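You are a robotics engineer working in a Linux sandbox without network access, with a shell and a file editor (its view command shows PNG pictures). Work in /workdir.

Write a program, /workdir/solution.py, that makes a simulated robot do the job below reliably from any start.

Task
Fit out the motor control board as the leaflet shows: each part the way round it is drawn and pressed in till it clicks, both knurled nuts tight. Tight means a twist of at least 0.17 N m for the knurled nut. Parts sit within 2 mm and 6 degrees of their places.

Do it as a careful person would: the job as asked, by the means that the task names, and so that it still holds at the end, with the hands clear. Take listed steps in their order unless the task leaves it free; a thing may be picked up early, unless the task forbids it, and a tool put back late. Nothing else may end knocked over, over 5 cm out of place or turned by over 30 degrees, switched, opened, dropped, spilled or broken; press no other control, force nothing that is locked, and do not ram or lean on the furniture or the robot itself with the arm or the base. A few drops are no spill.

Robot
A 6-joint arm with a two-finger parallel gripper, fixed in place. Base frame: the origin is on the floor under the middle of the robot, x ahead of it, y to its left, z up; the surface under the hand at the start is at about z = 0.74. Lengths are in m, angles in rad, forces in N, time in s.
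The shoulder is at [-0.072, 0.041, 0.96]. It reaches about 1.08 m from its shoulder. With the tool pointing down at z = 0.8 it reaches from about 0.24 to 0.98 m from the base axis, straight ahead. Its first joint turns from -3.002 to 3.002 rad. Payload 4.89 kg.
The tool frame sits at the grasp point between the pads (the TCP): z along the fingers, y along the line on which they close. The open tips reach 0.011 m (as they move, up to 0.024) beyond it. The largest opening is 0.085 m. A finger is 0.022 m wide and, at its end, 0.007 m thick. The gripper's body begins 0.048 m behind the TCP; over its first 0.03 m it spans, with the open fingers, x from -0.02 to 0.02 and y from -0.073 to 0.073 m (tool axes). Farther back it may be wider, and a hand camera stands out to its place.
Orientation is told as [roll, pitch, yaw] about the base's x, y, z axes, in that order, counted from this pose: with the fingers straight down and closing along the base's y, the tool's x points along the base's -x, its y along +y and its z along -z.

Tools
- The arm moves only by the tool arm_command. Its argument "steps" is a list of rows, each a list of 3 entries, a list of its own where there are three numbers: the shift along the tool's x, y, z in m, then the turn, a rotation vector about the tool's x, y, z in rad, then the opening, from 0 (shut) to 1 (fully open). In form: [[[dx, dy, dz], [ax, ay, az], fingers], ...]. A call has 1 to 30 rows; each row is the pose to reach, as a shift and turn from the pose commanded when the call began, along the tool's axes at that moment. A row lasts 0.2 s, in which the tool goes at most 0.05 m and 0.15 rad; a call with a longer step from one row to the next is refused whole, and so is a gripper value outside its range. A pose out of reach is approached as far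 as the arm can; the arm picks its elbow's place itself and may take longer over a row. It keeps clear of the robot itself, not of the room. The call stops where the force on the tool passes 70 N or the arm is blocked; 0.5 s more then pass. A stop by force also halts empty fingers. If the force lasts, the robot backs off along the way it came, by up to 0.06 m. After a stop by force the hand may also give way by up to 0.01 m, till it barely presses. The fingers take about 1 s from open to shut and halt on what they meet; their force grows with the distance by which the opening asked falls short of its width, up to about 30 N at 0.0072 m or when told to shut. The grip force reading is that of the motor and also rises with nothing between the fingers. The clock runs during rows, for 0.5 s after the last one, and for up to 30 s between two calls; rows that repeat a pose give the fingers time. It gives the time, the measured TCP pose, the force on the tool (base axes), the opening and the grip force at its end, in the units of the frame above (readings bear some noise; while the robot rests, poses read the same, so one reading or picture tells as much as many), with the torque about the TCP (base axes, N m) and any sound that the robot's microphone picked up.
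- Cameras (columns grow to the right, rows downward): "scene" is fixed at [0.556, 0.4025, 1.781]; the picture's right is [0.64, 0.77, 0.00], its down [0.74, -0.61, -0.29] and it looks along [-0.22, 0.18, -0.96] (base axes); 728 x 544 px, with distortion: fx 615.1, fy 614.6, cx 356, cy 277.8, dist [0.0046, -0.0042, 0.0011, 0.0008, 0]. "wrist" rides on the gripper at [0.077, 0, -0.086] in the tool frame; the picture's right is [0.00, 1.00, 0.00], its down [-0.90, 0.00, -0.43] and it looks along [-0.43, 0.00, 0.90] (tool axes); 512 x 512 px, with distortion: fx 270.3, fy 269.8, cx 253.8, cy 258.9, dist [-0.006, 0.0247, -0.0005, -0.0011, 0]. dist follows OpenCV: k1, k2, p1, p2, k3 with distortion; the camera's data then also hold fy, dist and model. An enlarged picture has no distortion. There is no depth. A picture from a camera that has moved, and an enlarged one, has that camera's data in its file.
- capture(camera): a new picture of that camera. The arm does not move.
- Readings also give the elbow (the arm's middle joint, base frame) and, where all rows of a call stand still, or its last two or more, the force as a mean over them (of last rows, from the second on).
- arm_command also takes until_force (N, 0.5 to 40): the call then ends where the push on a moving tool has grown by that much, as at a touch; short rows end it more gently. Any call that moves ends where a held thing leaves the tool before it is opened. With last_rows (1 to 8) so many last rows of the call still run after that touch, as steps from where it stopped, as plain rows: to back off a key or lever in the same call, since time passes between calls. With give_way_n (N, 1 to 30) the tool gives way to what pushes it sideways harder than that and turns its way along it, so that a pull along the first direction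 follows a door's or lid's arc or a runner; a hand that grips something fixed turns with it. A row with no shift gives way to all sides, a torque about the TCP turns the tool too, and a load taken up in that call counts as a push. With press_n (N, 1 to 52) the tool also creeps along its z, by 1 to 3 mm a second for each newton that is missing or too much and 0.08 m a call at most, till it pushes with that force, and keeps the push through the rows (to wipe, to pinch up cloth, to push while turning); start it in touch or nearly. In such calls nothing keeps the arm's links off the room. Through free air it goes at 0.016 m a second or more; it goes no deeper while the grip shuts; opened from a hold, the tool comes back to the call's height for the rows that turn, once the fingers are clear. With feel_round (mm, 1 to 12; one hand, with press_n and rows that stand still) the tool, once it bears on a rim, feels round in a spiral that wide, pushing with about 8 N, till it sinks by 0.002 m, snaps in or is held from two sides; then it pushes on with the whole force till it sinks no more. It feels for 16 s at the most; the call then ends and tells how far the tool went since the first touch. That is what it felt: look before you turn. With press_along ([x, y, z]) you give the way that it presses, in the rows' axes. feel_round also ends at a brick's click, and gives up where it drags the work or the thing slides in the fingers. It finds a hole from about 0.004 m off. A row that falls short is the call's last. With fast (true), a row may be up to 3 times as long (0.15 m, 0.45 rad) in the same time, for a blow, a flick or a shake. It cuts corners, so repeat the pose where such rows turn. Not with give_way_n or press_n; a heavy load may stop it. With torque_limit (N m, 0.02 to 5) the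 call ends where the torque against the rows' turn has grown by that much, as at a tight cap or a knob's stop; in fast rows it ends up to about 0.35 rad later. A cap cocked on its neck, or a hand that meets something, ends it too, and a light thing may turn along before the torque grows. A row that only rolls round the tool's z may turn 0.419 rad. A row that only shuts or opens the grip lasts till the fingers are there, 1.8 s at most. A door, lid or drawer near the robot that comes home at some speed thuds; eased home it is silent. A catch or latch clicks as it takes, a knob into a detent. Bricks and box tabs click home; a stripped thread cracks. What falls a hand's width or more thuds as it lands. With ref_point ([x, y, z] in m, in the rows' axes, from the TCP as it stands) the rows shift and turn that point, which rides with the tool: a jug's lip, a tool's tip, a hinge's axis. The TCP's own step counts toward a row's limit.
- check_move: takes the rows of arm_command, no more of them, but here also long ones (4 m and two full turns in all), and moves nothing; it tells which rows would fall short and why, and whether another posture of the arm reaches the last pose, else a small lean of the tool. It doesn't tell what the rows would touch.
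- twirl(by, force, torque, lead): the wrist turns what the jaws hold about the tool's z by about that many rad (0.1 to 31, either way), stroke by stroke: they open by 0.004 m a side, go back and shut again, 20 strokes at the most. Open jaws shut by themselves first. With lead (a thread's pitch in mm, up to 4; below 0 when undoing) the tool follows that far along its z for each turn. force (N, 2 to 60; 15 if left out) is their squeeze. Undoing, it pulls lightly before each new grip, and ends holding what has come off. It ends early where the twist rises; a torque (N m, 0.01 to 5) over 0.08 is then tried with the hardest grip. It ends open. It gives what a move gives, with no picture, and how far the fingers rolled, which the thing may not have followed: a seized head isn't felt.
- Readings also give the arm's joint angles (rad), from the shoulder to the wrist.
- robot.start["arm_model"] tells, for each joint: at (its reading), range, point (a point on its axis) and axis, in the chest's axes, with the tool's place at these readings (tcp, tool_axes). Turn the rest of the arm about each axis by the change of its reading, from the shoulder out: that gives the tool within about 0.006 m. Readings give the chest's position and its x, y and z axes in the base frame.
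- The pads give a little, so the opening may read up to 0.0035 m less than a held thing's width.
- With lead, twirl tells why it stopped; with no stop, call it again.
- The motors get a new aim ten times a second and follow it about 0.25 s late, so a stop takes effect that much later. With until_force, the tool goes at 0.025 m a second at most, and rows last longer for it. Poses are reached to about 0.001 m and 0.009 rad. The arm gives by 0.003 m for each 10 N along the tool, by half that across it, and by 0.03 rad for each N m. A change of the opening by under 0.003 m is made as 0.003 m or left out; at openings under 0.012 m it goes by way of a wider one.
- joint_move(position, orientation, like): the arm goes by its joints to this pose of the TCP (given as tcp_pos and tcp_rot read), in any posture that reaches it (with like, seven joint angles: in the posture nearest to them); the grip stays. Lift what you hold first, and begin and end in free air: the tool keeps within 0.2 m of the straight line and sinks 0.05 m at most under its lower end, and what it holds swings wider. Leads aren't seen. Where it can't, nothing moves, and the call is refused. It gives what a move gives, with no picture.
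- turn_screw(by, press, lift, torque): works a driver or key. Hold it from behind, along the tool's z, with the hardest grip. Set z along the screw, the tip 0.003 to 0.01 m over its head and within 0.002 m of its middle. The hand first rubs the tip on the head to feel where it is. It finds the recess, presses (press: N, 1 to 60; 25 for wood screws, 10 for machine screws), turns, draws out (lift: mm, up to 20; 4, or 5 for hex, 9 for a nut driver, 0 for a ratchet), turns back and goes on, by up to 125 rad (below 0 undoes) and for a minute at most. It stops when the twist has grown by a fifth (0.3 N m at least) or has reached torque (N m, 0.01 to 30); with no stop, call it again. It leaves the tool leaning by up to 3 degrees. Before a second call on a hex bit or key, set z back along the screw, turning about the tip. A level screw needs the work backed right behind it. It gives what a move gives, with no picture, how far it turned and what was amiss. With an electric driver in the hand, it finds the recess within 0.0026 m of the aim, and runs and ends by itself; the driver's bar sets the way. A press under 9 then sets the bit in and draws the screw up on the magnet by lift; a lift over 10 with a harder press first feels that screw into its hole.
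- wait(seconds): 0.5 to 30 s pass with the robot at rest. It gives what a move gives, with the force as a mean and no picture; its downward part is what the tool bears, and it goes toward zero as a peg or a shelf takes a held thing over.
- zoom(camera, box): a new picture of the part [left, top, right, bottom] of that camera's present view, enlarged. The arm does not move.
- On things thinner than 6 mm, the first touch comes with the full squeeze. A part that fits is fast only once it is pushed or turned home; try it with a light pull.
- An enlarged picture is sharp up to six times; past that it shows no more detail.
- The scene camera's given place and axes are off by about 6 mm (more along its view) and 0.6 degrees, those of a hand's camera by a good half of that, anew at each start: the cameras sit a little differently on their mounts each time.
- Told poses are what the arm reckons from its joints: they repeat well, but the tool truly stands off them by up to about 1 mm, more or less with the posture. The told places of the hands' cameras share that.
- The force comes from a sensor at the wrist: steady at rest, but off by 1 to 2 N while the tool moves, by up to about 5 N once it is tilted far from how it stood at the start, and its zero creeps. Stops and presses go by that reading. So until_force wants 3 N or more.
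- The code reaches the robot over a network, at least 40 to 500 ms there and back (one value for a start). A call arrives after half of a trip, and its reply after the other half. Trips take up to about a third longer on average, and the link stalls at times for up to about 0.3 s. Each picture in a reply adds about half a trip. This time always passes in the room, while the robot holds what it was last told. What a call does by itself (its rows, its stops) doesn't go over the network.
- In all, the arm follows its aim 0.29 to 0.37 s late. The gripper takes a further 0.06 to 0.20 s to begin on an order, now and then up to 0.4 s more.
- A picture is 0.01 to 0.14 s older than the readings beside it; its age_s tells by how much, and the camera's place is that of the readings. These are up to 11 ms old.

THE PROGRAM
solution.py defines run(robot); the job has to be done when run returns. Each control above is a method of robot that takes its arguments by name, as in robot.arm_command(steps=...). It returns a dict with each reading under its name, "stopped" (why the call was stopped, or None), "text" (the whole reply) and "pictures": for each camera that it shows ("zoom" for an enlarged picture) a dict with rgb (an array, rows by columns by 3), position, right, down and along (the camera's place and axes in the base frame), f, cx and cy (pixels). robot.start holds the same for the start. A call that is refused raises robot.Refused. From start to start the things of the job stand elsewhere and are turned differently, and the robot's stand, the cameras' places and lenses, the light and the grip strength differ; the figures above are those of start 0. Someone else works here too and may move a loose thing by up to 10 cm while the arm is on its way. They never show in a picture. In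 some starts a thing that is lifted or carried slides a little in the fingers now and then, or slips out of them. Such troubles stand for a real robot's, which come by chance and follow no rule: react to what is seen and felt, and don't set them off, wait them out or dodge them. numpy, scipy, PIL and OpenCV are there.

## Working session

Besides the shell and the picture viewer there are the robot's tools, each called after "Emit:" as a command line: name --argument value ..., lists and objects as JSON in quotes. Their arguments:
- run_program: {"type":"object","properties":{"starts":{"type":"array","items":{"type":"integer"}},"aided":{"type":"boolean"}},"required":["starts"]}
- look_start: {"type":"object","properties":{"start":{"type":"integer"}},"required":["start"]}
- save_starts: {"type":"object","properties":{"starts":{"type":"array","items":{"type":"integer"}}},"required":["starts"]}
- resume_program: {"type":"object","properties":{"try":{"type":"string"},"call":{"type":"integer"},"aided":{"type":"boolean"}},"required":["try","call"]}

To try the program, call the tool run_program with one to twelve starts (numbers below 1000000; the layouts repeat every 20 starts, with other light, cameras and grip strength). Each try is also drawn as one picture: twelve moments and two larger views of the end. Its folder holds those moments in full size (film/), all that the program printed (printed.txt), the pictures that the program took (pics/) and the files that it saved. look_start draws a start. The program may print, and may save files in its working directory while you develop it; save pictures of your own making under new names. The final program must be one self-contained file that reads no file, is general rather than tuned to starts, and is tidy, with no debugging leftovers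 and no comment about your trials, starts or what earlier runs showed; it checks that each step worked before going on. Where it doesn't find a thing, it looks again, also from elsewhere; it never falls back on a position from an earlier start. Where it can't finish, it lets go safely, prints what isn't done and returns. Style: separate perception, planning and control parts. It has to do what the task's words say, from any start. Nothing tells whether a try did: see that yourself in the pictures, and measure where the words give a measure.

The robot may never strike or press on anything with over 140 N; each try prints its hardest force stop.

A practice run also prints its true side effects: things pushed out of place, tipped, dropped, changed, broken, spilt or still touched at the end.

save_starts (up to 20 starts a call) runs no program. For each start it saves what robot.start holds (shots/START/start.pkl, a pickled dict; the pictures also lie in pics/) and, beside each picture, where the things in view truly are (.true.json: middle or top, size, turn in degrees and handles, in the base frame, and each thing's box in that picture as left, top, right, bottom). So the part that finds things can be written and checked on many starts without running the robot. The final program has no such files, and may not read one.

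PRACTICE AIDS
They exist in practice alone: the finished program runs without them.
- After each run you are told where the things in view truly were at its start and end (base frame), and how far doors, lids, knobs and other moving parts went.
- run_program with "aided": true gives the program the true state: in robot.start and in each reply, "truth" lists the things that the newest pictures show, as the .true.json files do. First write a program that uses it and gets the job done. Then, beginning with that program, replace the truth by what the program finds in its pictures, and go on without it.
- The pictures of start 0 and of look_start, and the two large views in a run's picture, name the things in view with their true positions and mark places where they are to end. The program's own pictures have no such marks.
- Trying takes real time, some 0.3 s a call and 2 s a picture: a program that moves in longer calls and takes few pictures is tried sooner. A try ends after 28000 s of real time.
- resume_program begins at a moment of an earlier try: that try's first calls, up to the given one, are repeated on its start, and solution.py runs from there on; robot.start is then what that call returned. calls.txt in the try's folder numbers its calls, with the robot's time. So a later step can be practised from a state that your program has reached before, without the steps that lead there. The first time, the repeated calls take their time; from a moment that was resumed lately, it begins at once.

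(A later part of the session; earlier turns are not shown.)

```bash
cd /workdir/dev && ls && wc -l p*.py && cat pa_job.py
```

```text
base.txt
board.pkl
board2.pkl
boot0.pkl
boot1.pkl
cal.pkl
d.py
dbg.py
e.py
embed.py
embedded.pkl
epi.pkl
fake.py
final.py
final_v1.py
fr.py
he.pkl
lab.pkl
mk.sh
nv.py
old1
old2
old3
p0_head.py
p1_shapes.py
p2_models.py
p3_colour.py
p3_fit.py
p4_cal.py
p4_held.py
p4_map.py
p4_search.py
p5_space.py
p6_grasp.py
p6_old.txt
p7_arm.py
p8_survey.py
p9_hand.py
pa_job.py
pal.pkl
parts.pkl
pb_run.py
pics.py
short.sed
st.py
st2.py
t_board.py
t_board2.py
t_body.py
t_boot.py
t_cal.py
t_col.py
t_colour0.py
t_dev.py
t_epi.py
t_epi2.py
t_epi3.py
t_f.py
t_f2.py
t_far.py
t_he.py
t_hold.py
t_holder.py
t_lab.py
t_leaf.py
t_leaf0.py
t_m.py
t_m2.py
t_map.py
t_mc.py
t_pal.py
t_parts.py
t_pinch.py
t_plan.py
t_plan2.py
t_sc.py
t_search.py
t_slide.py
t_tune.py
t_why.py
t_world.py
u.py
x1.py
x2.py
x3.py
x4.py
x5.py
x6.py
x7.py
x8.py
x9.py
x_base.py
xa.py
xb.py
xf.py
xr.py
    83 p0_head.py
    99 p1_shapes.py
   258 p2_models.py
    75 p3_colour.py
   269 p3_fit.py
    42 p4_cal.py
   102 p4_held.py
   188 p4_map.py
   136 p4_search.py
   288 p5_space.py
   286 p6_grasp.py
   201 p7_arm.py
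   198 p8_survey.py
   336 p9_hand.py
   141 pa_job.py
    12 pb_run.py
     8 pics.py
  2722 total


class Job:
    """Works through the leaflet's steps, and sets things right where a move goes wrong."""
    MOVES = 20

    def __init__(self, robot):
        self.world, self.arm = World(), Arm(robot)
        self.eyes = Eyes(robot, self.arm, self.world)
        self.survey = Survey(self.arm, self.eyes, self.world)
        self.hand = Hand(self.arm, self.eyes, self.world)
        self.fitter = Fitter(self.arm, self.eyes, self.world, self.hand)
        self.shunned = []

    def look_round(self):
        self.survey.find_fixtures()
        self.survey.find_parts(PART_KINDS, (0.16, 0.16))
        self.world.spots = self.survey.free_spots()

    def fit_parts(self):
        first = 0
        for step in STEPS:
            numbers, first = range(first, first + len(step)), first + len(step)
            for number in (*numbers, *numbers):
                self._fill(number)
            if step[-1][0] in (RELAY, NUT):
                self._review()
            if len(self.world.seated) < first:
                return

    def _review(self):
        """Sets right any part that has been knocked since it went in: by pressing it, or else by fitting it anew."""
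        world = self.world
        amiss = self.survey.review_board()
        for number, T in amiss.items():
            kind, place = PLACES[number][0], world.seated.pop(number)
            print(f"The {kind.name} is no longer home.")
            with suppress(*MISHAPS):
                self.fitter.press_again(kind, place, T)
            world.seated[number] = place
        for number, T in self.survey.review_board().items() if amiss else ():
            del world.seated[number]
            world.add(PLACES[number][0], T).doubt = 2 * MM
            self._fill(number)

    def _fill(self, number):
        """Moves a part, time and again, till it is in the place of this number."""
        self.shunned, troubles = [], 0
        for _ in range(self.MOVES):
            if number in self.world.seated:
                return
            try:
                self._move(number)
            except MISHAPS as trouble:
                print(f"Trouble with the {PLACES[number][0].name}: {trouble}.")
                note('TROUBLE', last_error())
                troubles += 1
                if troubles % 4 == 0:
                    self.world.board.doubt = 1 * MM
                with suppress(*MISHAPS):
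                    self._recover()

    def _move(self, number):
        world, (kind, place) = self.world, PLACES[number]
        if self.hand.kind:
            self._recover()
        for thing in [thing for thing in world.loose if thing.doubt and thing.kind is kind]:
            self.survey.look_again(thing)
        if not any(thing.kind is kind for thing in world.loose):
            self.survey.find_parts([kind], (0.16, 0.3, 0.16, 0.4))
        if not any(thing.kind is kind for thing in world.loose):
            raise Stuck(f"no {kind.name} is to be found")
        thing, move = self._choose(kind, place)
        note('====', number, thing.kind.name, 'lean %.0f %.0f' % tuple(np.sign(a[2, 0]) * lean_of(a) / DEG for a in (thing.T @ move.hold, move.goal.T @ move.hold)), 'left', move.goal.turns_left, bool(move.goal.fixture), move.width * 1e3, move.opening * 1e3, move.cost)
        self.shunned.append(thing.T @ move.hold)
        self.hand.take(thing, move)
        if move.goal.fixture is None:
            self.hand.set_down(move.goal, blind=move.goal.turns_left >= AS_IT_LIES)
        elif move.goal.fixture is world.board:
            world.seated[number] = self.fitter.fit(move.goal)
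        else:
            world.add(kind, move.goal.fixture.T @ self.fitter.fit(move.goal))

    def _choose(self, kind, place):
        """The best next move: of a part of this kind if there is one, or else of what is in its way."""
        world = self.world
        parts = [thing for thing in world.loose if thing.kind is kind]
        others = [thing for thing in world.loose if thing.kind is not kind]
        on_board = [thing for thing in others
                    if np.all(np.abs(apply(inv(world.board.T), thing.middle)) < BOARD.shape.high)]
        beside = [thing for thing in others if any(np.linalg.norm(thing.middle - part.middle) < 0.08 for part in parts)]
        for things, way in ((parts, MovePlanner.plan), (on_board, MovePlanner.relocate),
                            (parts, MovePlanner.relocate), (beside, MovePlanner.relocate)):
            moves = [(thing, way(MovePlanner(world, thing, place, self.shunned))) for thing in things]
            moves = [(thing, move) for thing, move in moves if move]
            if moves:
                return min(moves, key=lambda row: row[1].cost)
        for thing in parts:
            thing.doubt = 2 * MM
        raise Trouble(f"there is no way to take the {kind.name}")

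    def _recover(self):
        """Gets the hand free and empty, and finds again what may have moved."""
        arm, hand, world = self.arm, self.hand, self.world
        kind, point = hand.kind, arm.tool[:3, 3]
        if kind and not hand.holding():
            hand.forget()
        self._rise()
        if world.board.doubt:
            self.survey.find_fixtures_again()
        if hand.kind:
            goal = MovePlanner(world, Thing(kind, hand.part), np.eye(4)).put_away(inv(hand.held), hand.width)
            if goal is None:
                raise Trouble("there is no free spot")
            hand.set_down(goal, blind=True)
        elif kind:
            arm.set_gap(FULL_GAP)
            self.survey.find_near(point, kind)

    def _rise(self):
        """Lifts the hand clear of the board's tallest parts."""
        arm = self.arm
        lack = self.world.table + (POST_TOP + 12) * MM - arm.boxes().at(arm.tool).lowest()
        if lack > 0:
            arm.shift(lack * EZ, 5 * MM, until_force=20)

    def withdraw(self):
        """Puts down whatever is still in the hand, and takes the hand away from the work."""
        arm = self.arm
        arm.deadline = np.inf
        for _ in range(3):
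            if self.hand.kind:
                with suppress(*MISHAPS):
                    self._recover()
        with suppress(Trouble):
            self._rise()
            inward = unit((SHOULDER_POINT - arm.tool[:3, 3]) * [1, 1, 0])
            arm.travel(Space(self.world), shifted(arm.tool, 0.08 * (inward + EZ)))

    def undone(self):
        return [kind.name for number, (kind, _) in enumerate(PLACES) if number not in self.world.seated]
```

```bash
cd /workdir/dev && cat p9_hand.py
```

```text
class Hand:
    """Takes a part, watches how it sits in the jaws, and lets it go. held is its pose in the tool's frame."""

    def __init__(self, arm, eyes, world):
        self.arm, self.eyes, self.world = arm, eyes, world
        self.kind, self.held, self.width = None, None, 0.0

    @property
    def part(self):
        return self.arm.tool @ self.held

    def take(self, thing, move):
        arm, planned, space = self.arm, thing.T, Space(self.world)
        arm.set_gap_freely(space, move.opening)
        arm.travel(space, shifted(planned @ move.hold, move.back * STAND_OFF))
        try:
            for short in (10 * MM, 0):
                self._sight(thing, planned, short > 0, move.goal.turns_left < AS_IT_LIES)
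                self._approach(thing, move, short)
            arm.set_gap(0)
            note('gripped', arm.gap * 1e3, move.width * 1e3, str(arm.force))
            least = 0.5 * move.width if move.goal.turns_left >= AS_IT_LIES else move.width - 3.5 * MM
            if not least < arm.gap < move.width + 2.5 * MM:
                thing.doubt = 5 * MM
                raise Trouble("the jaws did not close on the part")
        except Trouble:
            arm.set_gap(move.opening)
            arm.glide(shifted(planned @ move.hold, move.back * STAND_OFF), 8 * MM)
            raise
        off = apply(inv(thing.T @ move.hold), arm.measured()[:3, 3]) * [1, 0, 1]
        self.world.loose.remove(thing)
        self.kind, self.width = thing.kind, arm.gap
        self._hold(inv(move.hold @ pose(p=off)))
        arm.follow([shifted(arm.tool, up * EZ) for up in (*np.arange(2, 13, 2) * MM, 20 * MM, 30 * MM, LIFT, LIFT)])
        if not self.holding():
            raise Trouble("the part slipped from the fingers")
        if move.goal.turns_left < AS_IT_LIES:
            self.watch(leeway=0.6 * MM)

    def _sight(self, thing, planned, from_afar, way_round_matters):
        """Makes sure that a part lies as the move was planned for, and corrects its pose.

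        From near by, the fingers may shade the part too much for that.
        """
        kind = thing.kind
        view = self.eyes.view(self.eyes.shoot(thing.middle, kind.shape.radius + 12 * MM), self.world.known(thing))
        fit, turned = fit_lying(kind, thing.T, view)
        seen = fit.edges > 0.66 and fit.colour > 0.6
        if (turned and way_round_matters) if seen else (from_afar and fit.shown > 0.03):
            thing.doubt = 5 * MM
            raise Trouble("the part does not lie as it did")
        if not seen:
            return
        thing.T = pose(thing.T[:3, :3], fit.T[:3, 3]) if kind is NUT and thing.T[2, 2] > 0.995 else fit.T
        moved = np.linalg.norm(thing.middle - apply(planned, kind.shape.middle))
        if moved > 3 * MM or angle_between(thing.T, planned) > 7 * DEG:
            thing.doubt = 2 * MM
            raise Trouble("the part has shifted")

    def _approach(self, thing, move, short):
        """Feels the way to just short of the hold, or to it; round a thin part the tips go right down to the ground."""
        arm, target = self.arm, thing.T @ move.hold
        ground = apply(thing.T, thing.kind.shape.corners)[:, 2].min()
        grazing = not short and abs(finger_boxes(move.width).at(target).lowest() - ground) < 1.3 * MM
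        if grazing:
            target = shifted(target, 0.5 * MM * EZ)
        touched = arm.feel(shifted(target, move.back * short), 4)
        if touched and distance_between(arm.tool, target) > 2 * MM:
            thing.doubt = 2 * MM
            raise Trouble("the fingers met something")
        if grazing and not touched:
            arm.feel(shifted(target, -4.5 * MM * EZ), 3)
            note('graze', (arm.tool - target)[:3, 3])

    def _hold(self, held):
        self.held = held
        self.arm.load = Boxes.of(self.kind.shape.boxes).at(held)

    def holding(self):
        return self.kind is not None and self.arm.gap > max(0.3 * self.width, 0.3 * MM)

    def watch(self, radius=0.0, leeway=0.2 * MM):
        """Takes a picture of the held part, corrects its pose in the jaws, and returns the shot."""
        kind = self.kind
        if not self.holding():
            raise Trouble("the part slipped from the fingers")
        middle = apply(self.part, kind.shape.middle * [1, 1, 0.5])
        shot = self.eyes.shoot(middle, max(radius, kind.shape.radius + 15 * MM))
        fit = fit_in_jaws(kind, self.part, self.eyes.view(shot, self.world.known()), shot.tool, shot.gap, leeway)
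        held = inv(shot.tool) @ fit.T
        note('watch', apply(held, kind.shape.middle) - apply(self.held, kind.shape.middle), str(rotvec(held[:3, :3] @ self.held[:3, :3].T) / DEG))
        if fit.edges < 0.6:
            raise Trouble("the part does not sit in the jaws as it should")
        self._hold(held)
        return shot

    def carry(self, T):
        self.arm.travel(Space(self.world), T @ inv(self.held))

    def forget(self):
        self.kind, self.arm.load = None, Boxes.of([])

    def let_go(self, spare, way=EZ):
        """Opens the jaws and draws the hand back; returns the pose in which the part was left."""
        arm, part = self.arm, self.arm.measured() @ self.held
        arm.set_gap(opened(self.width, spare))
        self.forget()
        arm.follow([shifted(arm.tool, way * s) for s in np.array([3, 7, 12, 20, 30, 42, 42]) * MM])
        return part

    def set_down(self, goal, blind=False):
        """Lowers the part onto the table till it touches, and leaves it there."""
        arm, kind = self.arm, self.kind
        self.carry(shifted(goal.T, LIFT * EZ))
        if not blind:
            self.watch()
        above = shifted(goal.T, 10 * MM * EZ) @ inv(self.held)
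        touched = arm.feel(above, 5)
        free = arm.rest()
        if not touched:
            arm.feel(shifted(above, (-30 if blind else -13) * MM * EZ), 3)
        early = (self.part - goal.T)[2, 3]
        note('down', touched, early * 1e3, str(arm.force - free))
        if early > 6 * MM and not blind:
            self.world.spots = [spot for spot in self.world.spots if np.linalg.norm((spot - goal.T[:3, 3])[:2]) > 0.03]
            arm.shift(LIFT * EZ)
            raise Trouble("the spot is not free")
        arm.rest()
        arm.unload(free)
        self.let_go(8 * MM, unit(EZ - 0.5 * arm.tool[:3, 2]))
        thing = self.world.add(kind, goal.T)
        thing.doubt = 5 * MM * (blind or abs(early) > 2 * MM)


class Fitter:
    """Puts the held part into its place on the board, or into a holder."""
    SEARCH = np.array([0, 1.3, -1.3, 2.4, -2.4]) * MM
    HARDEST_IN_GRIP, HARDEST, LIGHTLY = 30, 45, 7
    TIGHTENING = (0.24,) * 5 + (0.21, 0.19)

    def __init__(self, arm, eyes, world, hand):
        self.arm, self.eyes, self.world, self.hand = arm, eyes, world, hand
        self.kind, self.fixture, self.place = None, None, None

    @property
    def seat(self):
        return self.fixture.T @ self.place

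    @property
    def entry(self):
        """How high the part stands over its seat when it begins to go in."""
        return (POST_TOP * MM - self.place[2, 3] if self.kind in (BRIDGE, NUT) else 0.0) - self.kind.shape.low[2]

    def fit(self, goal):
        """Returns the part's pose in the fixture's frame once it is home."""
        self.kind, self.fixture, self.place = self.hand.kind, goal.fixture, inv(goal.fixture.T) @ goal.T
        self.hand.carry(shifted(self.seat, HOVER * EZ))
        if self.kind is NUT:
            self._screw_on()
        elif self.kind is BRIDGE or self.fixture is not self.world.board:
            self._stand_in()
        else:
            self._plug_in()
        return self.place

    def press_again(self, kind, place, T):
        """Presses on a part that stands at T, loose in its place on the board."""
        self.kind, self.fixture, self.place = kind, self.world.board, place
        self._press_from_above(apply(inv(self.seat) @ T, kind.shape.corners)[:, 2].max() - kind.shape.high[2])

    def _height(self):
        return (self.arm.measured() @ self.hand.held - self.seat)[2, 3]

    def _locate(self, shot):
        """Brings the fixture's pose up to date from a shot; tells whether it was seen."""
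        known = self.world.known(self.fixture, *map(self.world.fixtures.get, MATS))
        held = [(self.kind.shape, self.hand.part)] if self.hand.kind else []
        level = self.world.table + (0 if self.fixture is self.world.board else HOLDER_TOP) * MM
        fit = fit_fixture_closely(self.fixture, self.eyes.view(shot, known + held), level)
        note('fixture', fit, (fit.T @ self.place - self.seat)[:3, 3])
        if fit.edges > 0.55:
            self.fixture.T = fit.T
        return fit.edges > 0.55

    def _aim(self):
        """The part's pose in its seat; where the hand has no room for that, tipped a little as a socket allows."""
        hand = self.hand
        axis, tip = self.arm.tool[:3, 1], apply(self.seat, self.kind.shape.low[2] * EZ)
        for degrees in (0, 2, -2, 4, -4, 6, -6):
            T = pose(p=tip) @ pose(rot(axis * degrees * DEG)) @ pose(p=-tip) @ self.seat
            if Space(self.world).room(T @ inv(hand.held), hand_boxes(hand.width), strain=30)[0] > -0.5 * MM:
                return T
        raise Trouble("the part sits too far askew in the jaws")

    def _line_up(self, aside):
        """Brings the part to just above its seat, by what the camera shows of both."""
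        arm, hand = self.arm, self.hand
        for tries in range(4):
            if not self._locate(hand.watch(55 * MM)) and not tries and not aside:
                self.world.board.doubt = 1 * MM
                raise Trouble(f"the {self.fixture.kind.name} does not lie as it did")
            if self.kind is NUT:
                self.place = pose(rot(EZ * yaw_of(inv(self.fixture.T) @ hand.part)), self.place[:3, 3])
            sight = unit((self.seat[:3, 3] - apply(arm.tool, MOUNT[:3, 3])) * [1, 1, 0])
            above = shifted(self._aim(), (self.entry + 3 * MM) * EZ + aside * sight)
            off = distance_between(above, hand.part) + 0.05 * angle_between(above, hand.part)
            if off > 8 * MM:
                arm.glide(shifted(above, 7 * MM * EZ) @ inv(hand.held), 10 * MM, 0)
            if arm.glide(above @ inv(hand.held), 3 * MM, settle=2, until_force=6) or off < 1.5 * MM:
                return

    def _push(self, most, height, deepest):
        """Pushes down harder and harder, yielding sideways; tells whether there was a click.

        It gives up where the part bears on a rim, sinks deeper than its seat, or takes the most force.
        """
        arm = self.arm
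        free, heard = arm.rest(), len(arm.sounds)
        arm.feel(shifted(arm.tool, (deepest - height()) * EZ), 3)
        arm.rest()
        first = height()
        for _ in range(40):
            push = arm.force - free
            note('  press', height() * 1e3, str(push), arm.sounds[-1])
            on_rim = first > self.entry - 1 * MM and push[2] > 18 and first - height() < 0.6 * MM and self.hand.kind
            if "snap" in "".join(arm.sounds[heard:]) or on_rim or push[2] > most or height() < deepest + 0.5 * MM:
                break
            arm.shift(push * [0.35, 0.35, 0] * arm.GIVE - 1.3 * MM * EZ, settle=2)
        arm.unload(free)
        return "snap" in "".join(arm.sounds[heard:])

    def _gauge(self, highest):
        """How high the camera shows the part, at its higher end, over its seat; None if it is not seen there."""
        shot = self.eyes.shoot(apply(self.seat, self.kind.shape.middle), max(45 * MM, self.kind.shape.radius + 15 * MM))
        if self.fixture is self.world.board:
            self._locate(shot)
        fit = fit_over_seat(self.kind, self.seat, self.eyes.view(shot, self.world.known()), (0, highest / 2, highest))
        return fit and (fit.T - self.seat)[2, 3] + max(abs(fit.T[2, 0]) - 2 * DEG, 0) * self.kind.shape.high[0]

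    def _back_out(self):
        self.arm.shift((self.entry + 4 * MM - min(self._height(), 0)) * EZ, 3 * MM, settle=1)

    def _leave(self, height):
        """Gives up on a part that has been let go over its seat, so that it is looked for and taken anew."""
        self.world.add(self.kind, shifted(self.seat, (height or 0) * EZ)).doubt = 2 * MM
        raise Trouble(f"the {self.kind.name} is not home")

    def _plug_in(self):
        for aside in self.SEARCH:
            self._line_up(aside)
            clicked = self._push(self.HARDEST_IN_GRIP, self._height, -2.5 * MM)
            height = 0.0 if clicked else self._gauge(self.entry) if self._height() < self.entry - 1.5 * MM else None
            if height is not None and height < self.entry - 1.5 * MM:
                break
            self._back_out()
        else:
            raise Trouble("the socket was not found")
        self.hand.let_go(5 * MM)
        height = self._gauge(self.entry)
        for _ in range(2):
            if height is not None and (height > 1.7 * MM or not clicked):
                with suppress(Trouble):
                    clicked = self._press_from_above(height) or clicked
                height = self._gauge(self.entry)
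        if not (clicked if height is None else height < (3 if clicked else 1.2) * MM):
            self._leave(height)

    def _press_from_above(self, height):
        """Presses the part home with the shut finger tips."""
        arm, corners = self.arm, self.kind.shape.corners
        top = corners[corners[:, 2] > corners[:, 2].max() - 0.5 * MM]
        point = (top.min(0) + top.max(0)) / 2 * [1, 0.5, 1] + finger_tip(0) * EZ
        tools = [self.seat @ pose(rot(EZ * a * DEG) @ DOWN, point) for a in (90, 270, 0, 180, 45, 135, 225, 315)]
        space, hand = Space(self.world), hand_boxes(0)
        room = np.minimum(*(space.room([shifted(tool, up * EZ) for tool in tools], hand, 4 * MM)
                            for up in (0, 25 * MM)))
        note('press room', room.max() * 1e3)
        if room.max() < -1 * MM:
            raise Trouble(f"there is no room to press on the {self.kind.name}")
        tool = tools[room.argmax()]
        space.boxes += Thing(self.kind, shifted(self.seat, height * EZ)).boxes()
        arm.travel(space, shifted(tool, 35 * MM * EZ))
        arm.set_gap(0)
        arm.glide(shifted(tool, (height + 4 * MM) * EZ), 6 * MM, settle=0)
        clicked = self._push(self.HARDEST, lambda: (arm.measured() - tool)[2, 3], -2 * MM)
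        arm.shift(40 * MM * EZ, 10 * MM)
        arm.set_gap(40 * MM)
        return clicked

    def _stand_in(self):
        for aside in self.SEARCH * (0.6 if self.kind is BRIDGE else 1):
            self._line_up(aside)
            self._push(self.LIGHTLY, self._height, -1.5 * MM)
            if self._height() < 2.2 * MM:
                break
            self._back_out()
        else:
            raise Trouble("the part does not go in")
        self.hand.let_go(5 * MM)
        height = self._gauge(self.entry)
        if height is None or height > 1.8 * MM:
            self._leave(height)

    def _screw_on(self):
        arm = self.arm
        for aside in self.SEARCH * 0.6:
            self._line_up(aside)
            self._push(3, self._height, 0)
            if self._height() < self.entry - 3 * MM:
                break
            self._back_out()
        else:
            raise Trouble("the nut does not go onto its post")
        for again in (False, True):
            tight, grip = self._tighten(), arm.tool
            self.hand.let_go(12 * MM)
            height = self._gauge(6 * MM)
            if tight and (height or 0) < 3 * MM:
                return
            if not tight and (height is None or height > 4.5 * MM):
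                self._leave(height)
            if again or arm.feel(grip):
                raise Stuck("a nut does not screw down tight")

    def _tighten(self):
        """Twirls the nut down its post; tells whether the twist rose to the torque asked for."""
        for torque in self.TIGHTENING:
            text = self.arm.twirl(by=25, force=15, torque=torque, lead=1.0)
            note('twirl', self._height() * 1e3, text[text.find('fingers rolled'):].replace('\n', ' / ')[:300])
            if self.arm.gap < self.hand.width:
                break
            if "rose to the torque" in text:
                return True
        return False
```

```bash
cd /workdir/dev && cat p8_survey.py && cat pb_run.py xr.py mk.sh final.py
```

```text
class Survey:
    """Finds the fixtures and the loose parts, and keeps the world up to date."""
    ABOVE_ALL = 0.29

    def __init__(self, arm, eyes, world):
        self.arm, self.eyes, self.world = arm, eyes, world
        self.shots, self.map = [], None

    def find_fixtures(self):
        world = self.world
        self._glimpse()
        for margin in (0.15, 0.17, 0.25):
            self._fly_over(margin)
            self.eyes.gains = balance([shot.rgb for shot in self.shots])
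            self._place_fixtures(BOARD, *MATS, LEAFLET)
            if len(world.fixtures) == 4 and not self._unseen(0.1).any():
                break
        if BOARD not in world.fixtures or LEAFLET not in world.fixtures:
            raise Trouble("the board and its leaflet were not found")
        self._calibrate()
        self._place_fixtures(*MATS, LEAFLET)

    def find_fixtures_again(self):
        self.world.board.doubt, self.shots = 0.0, []
        self._fly_over(0.17)
        self._place_fixtures(BOARD, *MATS, LEAFLET)

    def _glimpse(self):
        """Finds board and mats roughly with the scene camera, swinging the arm aside if it hides them."""
        start = self.arm.tool
        for swing in (-35, 35, -70, 70, None):
            view = self.eyes.scene()
            self.map = TableMap([view], view.on_plane(view.centre, self.world.table), 0.75, self.world.table)
            self._fit_fixtures(BOARD, *MATS)
            if BOARD in self.world.fixtures:
                return
            if swing is None:
                raise Trouble("the board was not found")
            with suppress(Trouble):
                aside = pose(p=SHOULDER_POINT) @ pose(rot(EZ * swing * DEG)) @ pose(p=-SHOULDER_POINT) @ start
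                self.arm.travel(Space(self.world, headroom=self.ABOVE_ALL), aside)

    def _fit_fixtures(self, *kinds):
        world = self.world
        for kind in kinds:
            self.map.expect(world.known(*[world.fixtures.get(other) for other in kinds[kinds.index(kind):]]))
            allowed = self.map.distance(world.board.T[:3, 3]) < 0.28 if kind is LEAFLET else True
            fit = self.map.find_fixture(kind, allowed)
            if fit:
                world.fixtures[kind] = Thing(kind, fit.T, (kind is LEAFLET) * (8 if fit.edges > 0.8 else 25) * MM)
        self.map.expect(world.known())

    def _place_fixtures(self, *kinds):
        world = self.world
        self.map = TableMap([self.eyes.view(shot) for shot in self.shots], world.board.T[:3, 3], 0.72, world.table)
        self._fit_fixtures(*kinds)
        world.clutter = self.map.boxes(self.map.clutter() & ~self.map.near(self._work_things(), 0.02), 0.07)

    def _work_things(self):
        return [thing for kind, thing in self.world.fixtures.items() if kind is not LEAFLET]

    def _unseen(self, margin):
        """The cells round the work that no shot has shown from above."""
        cells = self.map.near(self._work_things(), margin) & (self.map.distance(SHOULDER_POINT) < 1.08)
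        for shot in self.shots:
            view = View(shot.rgb, shot.tool @ self.eyes.mount, *shot.lens)
            cells &= ~view.shows(self.map.points, 12) | (self.map.distance(view.eye) > 0.33)
        return cells

    def _fly_over(self, margin):
        """Takes shots from high up till the table round the work is covered."""
        centres = self.map.near(self._work_things(), margin - 0.09)
        headroom = 0.1 if LEAFLET in self.world.fixtures else self.ABOVE_ALL
        for _ in range(24):
            gain = ndimage.uniform_filter(self._unseen(margin) * 1.0, int(0.32 / self.map.PITCH), mode="constant")
            gain *= centres * (1 - 0.6 * self.map.distance(self.arm.tool[:3, 3]).clip(0, 1))
            if gain.max() < 0.008:
                return
            point = self.map.points[self.map.peaks(gain, 0, 1)[0]]
            centres &= self.map.distance(point) > 0.06
            self.shots += self.eyes.look(point, 0.21, 0.42, lean=5, headroom=headroom)

    def _calibrate(self):
        eyes, arm, world = self.eyes, self.arm, self.world
        boards = eyes.look(apply(world.board.T, 0.02 * EZ), 0.115, 0.25, 4, lean=25)
        if len(boards) < 2:
            raise Trouble("the board cannot be looked at closely")
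        arm.set_gap(0.05)
        arm.rest()
        pads = [eyes.shoot(apply(arm.tool, [0, s * (arm.gap / 2 + 3 * MM), finger_tip(arm.gap) - 18 * MM]), 28 * MM)
                for s in (-1, 1)]
        eyes.mount, world.board.T = calibrate(MOUNT, world.board.T, [eyes.view(shot) for shot in boards],
                                              [eyes.view(shot) for shot in pads], arm.gap)
        world.table = world.board.T[2, 3]
        arm.set_gap(FULL_GAP)

    def find_parts(self, kinds, margins=(0.16, 0.16, 0.3)):
        """Looks for the missing parts of these kinds, each time afresh and farther out."""
        for margin in margins:
            if not set(kinds) & set(self.world.missing()):
                return
            if not self.shots:
                self._fly_over(margin)
                self._place_fixtures()
            self.shots = []
            allowed = self.map.near(self._work_things(), margin) & ~self.map.clutter()
            self._follow_hints(self.map, kinds, allowed & self._fence_table() if margin > 0.16 else allowed)

    def _fence_table(self):
        """Reckons with tall furniture beyond the table's edge; returns the cells that lie well within it."""
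        beyond = self.map.beyond()
        self.world.clutter += self.map.boxes(beyond & (self.map.distance(SHOULDER_POINT) > 0.55), self.ABOVE_ALL)
        return ~ndimage.binary_dilation(beyond, np.ones((19, 19)))

    def look_again(self, thing):
        """Finds anew a part that may not lie as it was thought to."""
        self.world.loose.remove(thing)
        if not self.inspect(thing.middle, [thing.kind], [thing.T]):
            self.find_near(thing.middle, thing.kind)

    def find_near(self, point, kind):
        """Looks for a part that was last at this point, from near by at first."""
        world = self.world
        for reach, distance, lean in ((0.06, 0.24, 5), (0.14, 0.32, 5), (0.14, 0.32, 22)):
            if kind not in world.missing():
                return
            reach += kind.shape.radius
            shots = self.eyes.look(np.r_[point[:2], world.table + 0.01], reach, distance, 1 if reach < 0.1 else 2, lean)
            if shots:
                table = TableMap([self.eyes.view(shot) for shot in shots], point, reach + 0.1, world.table)
                self._follow_hints(table, [kind], table.distance(point) < reach)
        self.find_parts([kind], (0.16, 0.3))

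    def _follow_hints(self, table, kinds, allowed):
        """Inspects the places where a map shows the colours of missing parts."""
        world = self.world
        table.expect(world.known())
        behind = apply(inv(world.fixtures[LEAFLET].T), table.points)[..., 1]
        allowed = allowed & table.table_top() & (behind < (WALL - 15) * MM)
        for kind in sorted(kinds, key=lambda kind: -kind.shape.area):
            misses = 0
            while kind in world.missing() and misses < 3:
                point = table.hint(kind, allowed)
                if point is None:
                    break
                alike = [other for other in world.missing() if (other is BRIDGE) == (kind is BRIDGE)]
                thing = self.inspect(point, alike)
                if thing is None:
                    misses += 1
                    allowed &= table.distance(point) > 0.8 * kind.shape.radius
                elif np.linalg.norm(thing.middle - point) < 10 * MM:
                    allowed &= table.distance(point) > 10 * MM
                table.expect(world.known())

    def inspect(self, point, kinds, hunches=()):
        """Looks closely at a point; the part that lies there is added to the world and returned."""
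        world, shots = self.world, []
        radius = max(kind.shape.radius for kind in kinds) + 16 * MM
        for count in (3, 2):
            shots = self.eyes.look(point, radius, 0.19 if radius < 0.05 else 0.24, count, taken=shots) + shots[:1]
            views = [self.eyes.view(shot, world.known()) for shot in shots]
            if sum(strange_area(view, point) for view in views) <= 60 * MM ** 2 * len(views):
                note("nothing at", point)
                return None
            found = identify(kinds, views, point, world.table, hunches)
            note("inspect", point, len(shots), found and (found[0].name, found[1]))
            if found:
                return world.add(found[0], found[1].T)
        return None

    def review_board(self):
        """Looks at the plugged parts from several sides; returns, by number, the poses of those that are not home."""
        world, amiss = self.world, {}
        for side in (-1, 1):
            shots = self.eyes.look(apply(world.board.T, np.array([45 * side, 0, SEAT]) * MM), 0.075, 0.22, 3)
            views = [steadied(self.eyes.view(shot, world.known()), world.board.T) for shot in shots]
            for number, place in world.seated.items():
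                kind, seat = PLACES[number][0], world.board.T @ place
                if len(views) > 1 and side * place[0, 3] > 0 and kind not in (BRIDGE, NUT):
                    fit = fit_mounted(kind, seat, [view.amid(world.known(number)) for view in views])
                    note('review', number, kind.name, fit, (inv(seat) @ fit.T)[:3, 3], str(rotvec((inv(seat) @ fit.T)[:3, :3]) / DEG))
                    askew = angle_between(fit.T, seat) > 5 * DEG or distance_between(fit.T, seat) > 1.8 * MM
                    if fit.shown > 0.4 and (askew or fit.edges < 0.45):
                        amiss[number] = fit.T
        return amiss

    def free_spots(self):
        """Points on bare table in easy reach where a part can be turned over, the handiest first."""
        table, world = self.map, self.world
        table.expect(world.known())
        bare = table.table_top() & ~table.clutter() & (table.strange() < 0.5) & ~table.near(world.fixtures.values(), 0)
        room = ndimage.distance_transform_edt(bare) * table.PITCH
        merit = 3 * np.minimum(room, 0.09) - 0.3 * table.distance(world.board.T[:3, 3])
        merit -= np.maximum(np.abs(table.distance(SHOULDER_POINT) - 0.56) - 0.08, 0)
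        cells = table.peaks(np.where(room > 0.035, merit, -np.inf), 0.055, 10)
        return [np.r_[table.points[cell][:2], world.table] for cell in cells if room[cell] > 0.035]


def run(robot):
    job = Job(robot)
    try:
        job.look_round()
        job.fit_parts()
    except (*MISHAPS, Stuck) as trouble:
        print(f"Stopped, since {trouble}.")
    job.withdraw()
    undone = job.undone()
    print(f"Not fitted: {', '.join(undone)}." if undone else "All parts are home and both nuts are tight.")

def run(robot):
    robot.start=dict(robot.start,pictures=robot.capture(camera="wrist")["pictures"])
    job=Job(robot); w=job.world
    job.arm.shift(0.15*EZ); job.arm.set_gap(FULL_GAP)
    job.survey.find_fixtures()
    w.seated={n:PLACES[n][1] for n in range(14)}
    job.survey.find_parts(PART_KINDS,(0.16,0.16)); w.spots=job.survey.free_spots()
    first=14
    job._review()
    for n in (14,15,16): job._fill(n)
    job._review()
    job.withdraw(); print(job.undone())
#!/bin/bash
cd /workdir/dev; for f in "$@"; do cat $f.py; done > /workdir/solution.py
import re, ast, sys, symtable, builtins
src=''.join(open(f'/workdir/dev/{f}.py').read() for f in open('/workdir/dev/base.txt').read().split()+['pb_run'])
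src='\n'.join(l for l in src.split('\n') if not l.strip().startswith('note('))
src=re.sub(r'\n{4,}','\n\n\n',src)
src=re.sub(r'([^\n])\n\n(class |def |@|# =====+\n# )',r'\1\n\n\n\2',src)
src=re.sub(r'(# =====+)\n\n\n(class |def |@)',r'\1\n\n\2',src)
tree=ast.parse(src)
names={}
for n in ast.walk(tree):
    if isinstance(n,ast.Name) and isinstance(n.ctx,ast.Load): names[n.id]=names.get(n.id,0)+1
    if isinstance(n,ast.Attribute) and isinstance(n.ctx,ast.Load): names[n.attr]=names.get(n.attr,0)+1
top=symtable.symtable(src,'s','exec')
G={s.get_name() for s in top.get_symbols() if s.is_assigned() or s.is_imported()}
print('unused globals',[g for g in G if g not in names])
def walk(t):
    yield t
    for c in t.get_children(): yield from walk(c)
for t in walk(top):
    for s in t.get_symbols():
        n=s.get_name()
        if s.is_global() and s.is_referenced() and n not in G and not hasattr(builtins,n): print('undefined',n,t.get_name())
for fn in ast.walk(tree):
    if isinstance(fn,ast.FunctionDef):
        st={n.id for n in ast.walk(fn) if isinstance(n,ast.Name) and isinstance(n.ctx,ast.Store)}|{a.arg for a in fn.args.args}
        ld={n.id for n in ast.walk(fn) if isinstance(n,ast.Name) and isinstance(n.ctx,ast.Load)}
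        u=st-ld-{'_','self'}
        if u: print('unused local',fn.name,u)
        if fn.name not in names and not fn.name.startswith('__'): print('unused def',fn.name)
st={n.attr for n in ast.walk(tree) if isinstance(n,ast.Attribute) and isinstance(n.ctx,ast.Store)}
print('unused attrs',[a for a in st if a not in names])
print('lines',src.count('\n'),'longest',max(map(len,src.split('\n'))))
open(sys.argv[1] if len(sys.argv)>1 else '/workdir/solution.py','w').write(src)
```

```bash
cd /workdir/dev && cat p4_held.py p7_arm.py
```

```text
def judge(kind, T, view, steps, information):
    """The fit of a part in one close view, starting from a pose that is known that well."""
    pixels = np.array(steps) * grain(kind)
    return appraise(kind.shape, refine(kind.shape, T, [view], pixels, (T, information), 1e-6), [view], pixels[-1])


def merit(fit):
    return fit.score + 4 * fit.edges


def fit_lying(kind, T, view):
    """The fit of a part that should lie at T, and whether it looks more as if it lay another way round."""
    information = stiffness(np.array([1.5, 1.5, 0.4]) * MM, [0.008, 0.008, 0.04])
    fit = judge(kind, T, view, (4, 2.5, 1.5, 1), information)
    others = [judge(kind, other, view, (2.5, 1.5, 1), information) for other in lookalikes(kind, fit.T)[:7]]
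    note('sight', fit, (fit.T - T)[:3, 3], angle_between(fit.T, T) / DEG, max([merit(o) for o in others], default=0) - merit(fit))
    return fit, any(merit(other) > merit(fit) + 0.5 for other in others)


def level_edge_support(kind, T, view):
    """How well the picture bears out those edges of a held part that a slide in the jaws would displace."""
    pixel = 1.3 * grain(kind)
    edges = Edges(kind.shape, T, view.around(apply(T, kind.shape.middle), kind.shape.radius + 9 * pixel, pixel))
    edges.weight = edges.weight * edges.across[:, 1] ** 2
    return edges.support()


def fit_in_jaws(kind, T, view, tool, gap, leeway):
    """The fit of a held part that was at T, to within the leeway.

    One picture tells little of depth and of a turn between the pads, so these are kept unless the part has slid.
    """
    middle = apply(T, kind.shape.middle)
    sight, closing = unit(middle - view.eye), tool[:3, 1]
    firmly = stiffness(leeway * np.array([1, 0.6, 0.4]), leeway * np.array([33, 13, 33]),
                       pose(np.c_[np.cross(closing, sight), closing, sight]))
    still = judge(kind, T, view, (2.2, 1.5, 1, 1), firmly)
    moved = np.linalg.norm(apply(still.T, kind.shape.middle) - middle)
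    if moved < 3 * leeway and level_edge_support(kind, still.T, view) > 0.6:
        note('  steady', still)
        return still

    def worth(fit):
        slide = np.linalg.norm(apply(fit.T, kind.shape.middle) - middle)
        return merit(fit) - 2.5 * angle_between(fit.T, T) - 40 * slide

    pivot = apply(tool, (finger_tip(gap) - 4 * MM) * EZ)
    loosely = (stiffness(np.array([1.2, 1.2, 3]) * MM, 1)
               + stiffness(np.array([1, 0.5 * MM, 1]), [0.03, 0.08, 0.03], tool))
    fits = []
    for sag, turn in itertools.product(np.array([-3.5, 0, 3.5, 7, 11]) * MM, np.arange(-36, 37, 12) * DEG):
        R = rot(closing * turn)
        fits.append(judge(kind, pose(R, pivot - R @ pivot - sag * EZ) @ T, view, (3.5, 2.2), loosely))
    fits = [judge(kind, fit.T, view, (2.2, 1.5, 1, 1), loosely) for fit in sorted(fits, key=worth)[-5:]]
    slid = max(fits, key=worth)
    note('  steady', still, 'slid', slid)
    return slid if worth(slid) > worth(still) - 0.15 else still


def fit_over_seat(kind, seat, view, heights):
    """The fit of a part that stands in a seat, at about one of these heights over it; None if it is not seen there."""
    information = stiffness(np.array([0.4, 0.4, 3]) * MM, [0.03, 0.03, 0.02], seat)
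    fits = [judge(kind, shifted(seat, height * EZ), view, (3, 2, 1.4, 1), information) for height in heights]
    note('  gauge', *[(fit, (inv(seat) @ fit.T)[:3, 3]) for fit in sorted(fits, key=merit)[-1:]])
    half = max(heights) / 2
    fits = [fit for fit in fits if convincing(fit) and fit.edges > 0.7 and angle_between(fit.T, seat) < 8 * DEG
            and np.all(np.abs((inv(seat) @ fit.T)[:3, 3] - half * EZ) < [2 * MM, 2 * MM, half + 2.5 * MM])]
    return max(fits, key=merit, default=None)


def steadied(view, board):
    """The view with its camera moved so that it shows the board just where that is taken to lie."""
    fit = refine(BOARD.shape, board, [view], np.array([1.5, 1, 0.6, 0.4, 0.3]) * MM,
                 (board, stiffness(2 * MM, 0.006)), 1e-6)
    back = board @ inv(fit.T)
    return View(view.rgb, back @ view.camera, view.f, *view.centre, [(shape, back @ T) for shape, T in view.hand])


def fit_mounted(kind, seat, views):
    """The fit of a part that was put into a seat, and may have been knocked askew since."""
    information = stiffness(np.array([1.5, 1.5, 2]) * MM, [0.1, 0.1, 0.03], seat)
    knocks = [pose(rot(axis * 10 * DEG), 2 * MM * EZ) for axis in (EX, -EX, EY, -EY)] + [pose(p=4 * MM * EZ)]
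    pixels = np.array([0.6, 0.45, 0.3, 0.3]) * MM
    fits = [refine(kind.shape, T, views, pixels, (T, information), 0.2 * MM) for T in seat @ [np.eye(4), *knocks]]
    return max((appraise(kind.shape, fit, views, pixels[-1]) for fit in fits), key=merit)


def fit_fixture_closely(fixture, view, height):
    """The fit in a close view of the board or a holder, which lies level at this height.

    A holder's long edges are easily taken for one another, so it is also tried shifted across them.
    """
    shape, T = fixture.kind.shape, flat_pose([*fixture.T[:2, 3], height], yaw_of(fixture.T))
    information = stiffness(np.array([1.5, 1.5, 0.5]) * MM, [0.002, 0.002, 0.005])
    starts = [(T, (1, 0.6, 0.4, 0.25))]
    if fixture.kind is not BOARD:
        starts += [(T @ pose(p=across * MM * EY), (0.4, 0.25, 0.25)) for across in (0, -1.5, 1.5, -3, 3)]
    fits = [refine(shape, start, [view], np.array(steps) * MM, (start, information), 1e-6) for start, steps in starts]
    fits = [appraise(shape, fit, [view], 0.25 * MM) for fit in fits]
    return max(fits, key=lambda fit: merit(fit) - 0.1 * distance_between(fit.T, T) / MM)


# ======================================================================================
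# Control: the arm, the cameras and the order of the work.
# ======================================================================================

class Trouble(Exception):
    """A step did not go as it should; the caller tries it another way."""


class Knock(Trouble):
    """The hand met something on a way that was thought to be clear."""


class Stuck(Exception):
    """The job cannot go on."""


# A fit that breaks down on a poor picture is dealt with like any other trouble.
MISHAPS = (Trouble, ValueError, cv2.error)


def call(robot, control, **arguments):
    """Calls one of the robot's controls."""
    try:
        return getattr(robot, control)(**arguments)
    except robot.Refused as refusal:
        raise Trouble(f"the robot refused a call: {refusal}") from refusal


class Arm:
    """Moves the tool along lists of poses. tool is where it would stand if nothing pushed on it."""
    GIVE = 0.4 * MM
    PATIENCE = 6000

    def __init__(self, robot):
        self.robot, self.reading = robot, robot.start
        self.tool, self.opening = self.measured(), FULL_GAP
        self.load = Boxes.of([])
        self.sounds = []
        self.deadline = robot.start["clock"] + self.PATIENCE

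    def measured(self):
        return pose(Rotation.from_euler("xyz", self.reading["tcp_rot"]).as_matrix() @ DOWN, self.reading["tcp_pos"])

    @property
    def gap(self):
        return self.reading["finger_gap"]

    @property
    def force(self):
        return np.array(self.reading.get("mean force", self.reading["contact_force"]))

    def boxes(self):
        return hand_boxes(max(self.gap, self.opening)) + self.load

    def _keep(self, reading):
        self.reading = reading
        self.sounds.append(str(reading.get("heard", "")))
        return reading["stopped"] or ("a pose is out of reach" if "out of reach" in reading["text"] else None)

    def follow(self, poses, **options):
        """Runs through the poses; returns why the robot stopped early, or None."""
        for first in range(0, len(poses), 30):
            part = poses[first:first + 30]
            local = inv(self.tool) @ np.array(part)
            steps = [[T[:3, 3].tolist(), rotvec(T[:3, :3]).tolist(), self.opening / FULL_GAP] for T in local]
            stopped = self._keep(call(self.robot, "arm_command", steps=steps, **options))
            self.tool = self.measured() if stopped else part[-1]
            if stopped and "left the tool" in stopped:
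                raise Trouble("the part slipped from the fingers")
            if stopped:
                return stopped
        return None

    def glide(self, target, step=0.02, settle=1, **options):
        return self.follow(line(self.tool, target, step) + [target] * settle, **options)

    def shift(self, by, step=0.02, settle=0, **options):
        return self.glide(shifted(self.tool, by), step, settle, **options)

    def feel(self, target, force=4.0):
        """Goes slowly to a pose, more slowly at the end; tells whether something is in the way."""
        for again in range(4):
            start, way = self.tool, (target - self.tool)[:3, 3]
            near = shifted(target, -unit(way) * min(6 * MM, np.linalg.norm(way)))
            poses = line(start, near, (1 if again else 4) * MM, 0.03) + line(near, target, 1 * MM)
            if not self.follow(poses, until_force=force):
                return False
            if again and distance_between(start, self.tool) < 0.8 * MM:
                break
        return True

    def rest(self):
        """Stands still for a moment; returns the force on the tool."""
        self.follow([self.tool] * 3)
        return self.force

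    def unload(self, free):
        """Backs off till the force on the tool is about what it was in free air."""
        for _ in range(4):
            push = self.force - free
            if np.linalg.norm(push) < 1.5:
                break
            self.shift(push * [0.4, 0.4, 0.9] * self.GIVE, settle=2)

    def set_gap(self, opening):
        self.opening = min(opening, FULL_GAP)
        self.rest()

    def set_gap_freely(self, space, opening):
        """Sets the opening of the empty hand, having risen till nothing is in the fingers' way."""
        if abs(self.gap - opening) > 1 * MM:
            stroke = hand_boxes(max(self.gap, opening), min(self.gap, opening))
            tools = [shifted(self.tool, up * MM * EZ) for up in range(0, 70, 10)]
            first = np.argmax(space.room(tools, stroke, 4 * MM, 30).round(4))
            if first:
                self.travel(space, tools[first])
            self.set_gap(opening)

    def twirl(self, **options):
        self._keep(call(self.robot, "twirl", **options))
        self.tool, self.opening = self.measured(), self.gap
        return self.reading["text"]

    def travel(self, space, target):
        """Goes to a pose on a way that is clear."""
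        if self.reading["clock"] > self.deadline:
            raise Stuck("the work takes too long")
        way = plan_way(space, self.tool, target, self.boxes())
        if way is None:
            raise Trouble("no clear way")
        stopped = self.follow(way + [target])
        reached = self.measured()
        if stopped or distance_between(reached, target) > 4 * MM or angle_between(reached, target) > 0.03:
            self.tool = reached
            if stopped and "force" in stopped:
                raise Knock(stopped)
            raise Trouble(stopped or "the arm fell short")


@dataclass
class Shot:
    rgb: np.ndarray
    tool: np.ndarray
    lens: tuple
    gap: float


def camera_pose(picture):
    U, _, V = np.linalg.svd(np.c_[picture["right"], picture["down"], picture["along"]])
    return pose(U @ V, picture["position"])


class Eyes:
    """Takes pictures, and brings the hand camera to where it sees a point."""

    def __init__(self, robot, arm, world):
        self.robot, self.arm, self.world = robot, arm, world
        self.mount, self.gains = MOUNT, None
        picture = robot.start["pictures"]["wrist"]
        self.lens, self.width = (picture["f"], picture["cx"], picture["cy"]), len(picture["rgb"])

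    def scene(self):
        picture = call(self.robot, "capture", camera="scene")["pictures"]["scene"]
        rgb = picture["rgb"]
        return View(rgb * balance([rgb]), camera_pose(picture), picture["f"], picture["cx"], picture["cy"])

    def shoot(self, point, radius):
        """An enlarged picture of what lies within a radius of a point."""
        view = View(np.zeros((1, 1, 3)), self.arm.tool @ self.mount, *self.lens)
        half = int(np.clip(radius * view.f / view.to_camera(point)[2], self.width / 12 + 1, self.width / 2))
        middle = np.clip(np.round(view.project(point)), half, self.width - half).astype(int)
        box = np.r_[middle - half, middle + half].tolist()
        picture = call(self.robot, "zoom", camera="wrist", box=box)["pictures"]["zoom"]
        self.arm.tool = camera_pose(picture) @ inv(MOUNT)
        return Shot(picture["rgb"], self.arm.tool, (picture["f"], picture["cx"], picture["cy"]), self.arm.gap)

    def view(self, shot, known=(), mount=None):
        gap = round(shot.gap, 3)
        return View(shot.rgb * self.gains, shot.tool @ (self.mount if mount is None else mount), *shot.lens,
                    [(hand_shape(gap), shot.tool), (pads_shape(gap), shot.tool)], known)

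    def look(self, point, radius, distance, count=1, lean=33, headroom=0.035, taken=()):
        """Shots of a point from up to so many sides."""
        space, shots = Space(self.world, headroom=headroom), []
        eyes = [apply(shot.tool, self.mount[:3, 3]) for shot in taken]
        frame = max(0.12, 0.75 - 1.3 * radius / distance)
        for _ in range(count + 2):
            tool = plan_look(space, self.mount, self.arm.tool, point, distance, eyes, (lean,), frame, self.arm.boxes())
            if tool is None or len(shots) == count:
                break
            eyes.append(apply(tool, self.mount[:3, 3]))
            try:
                self.arm.travel(space, tool)
                shots.append(self.shoot(point, radius))
            except Knock:
                break
            except Trouble:
                continue
        return shots
```

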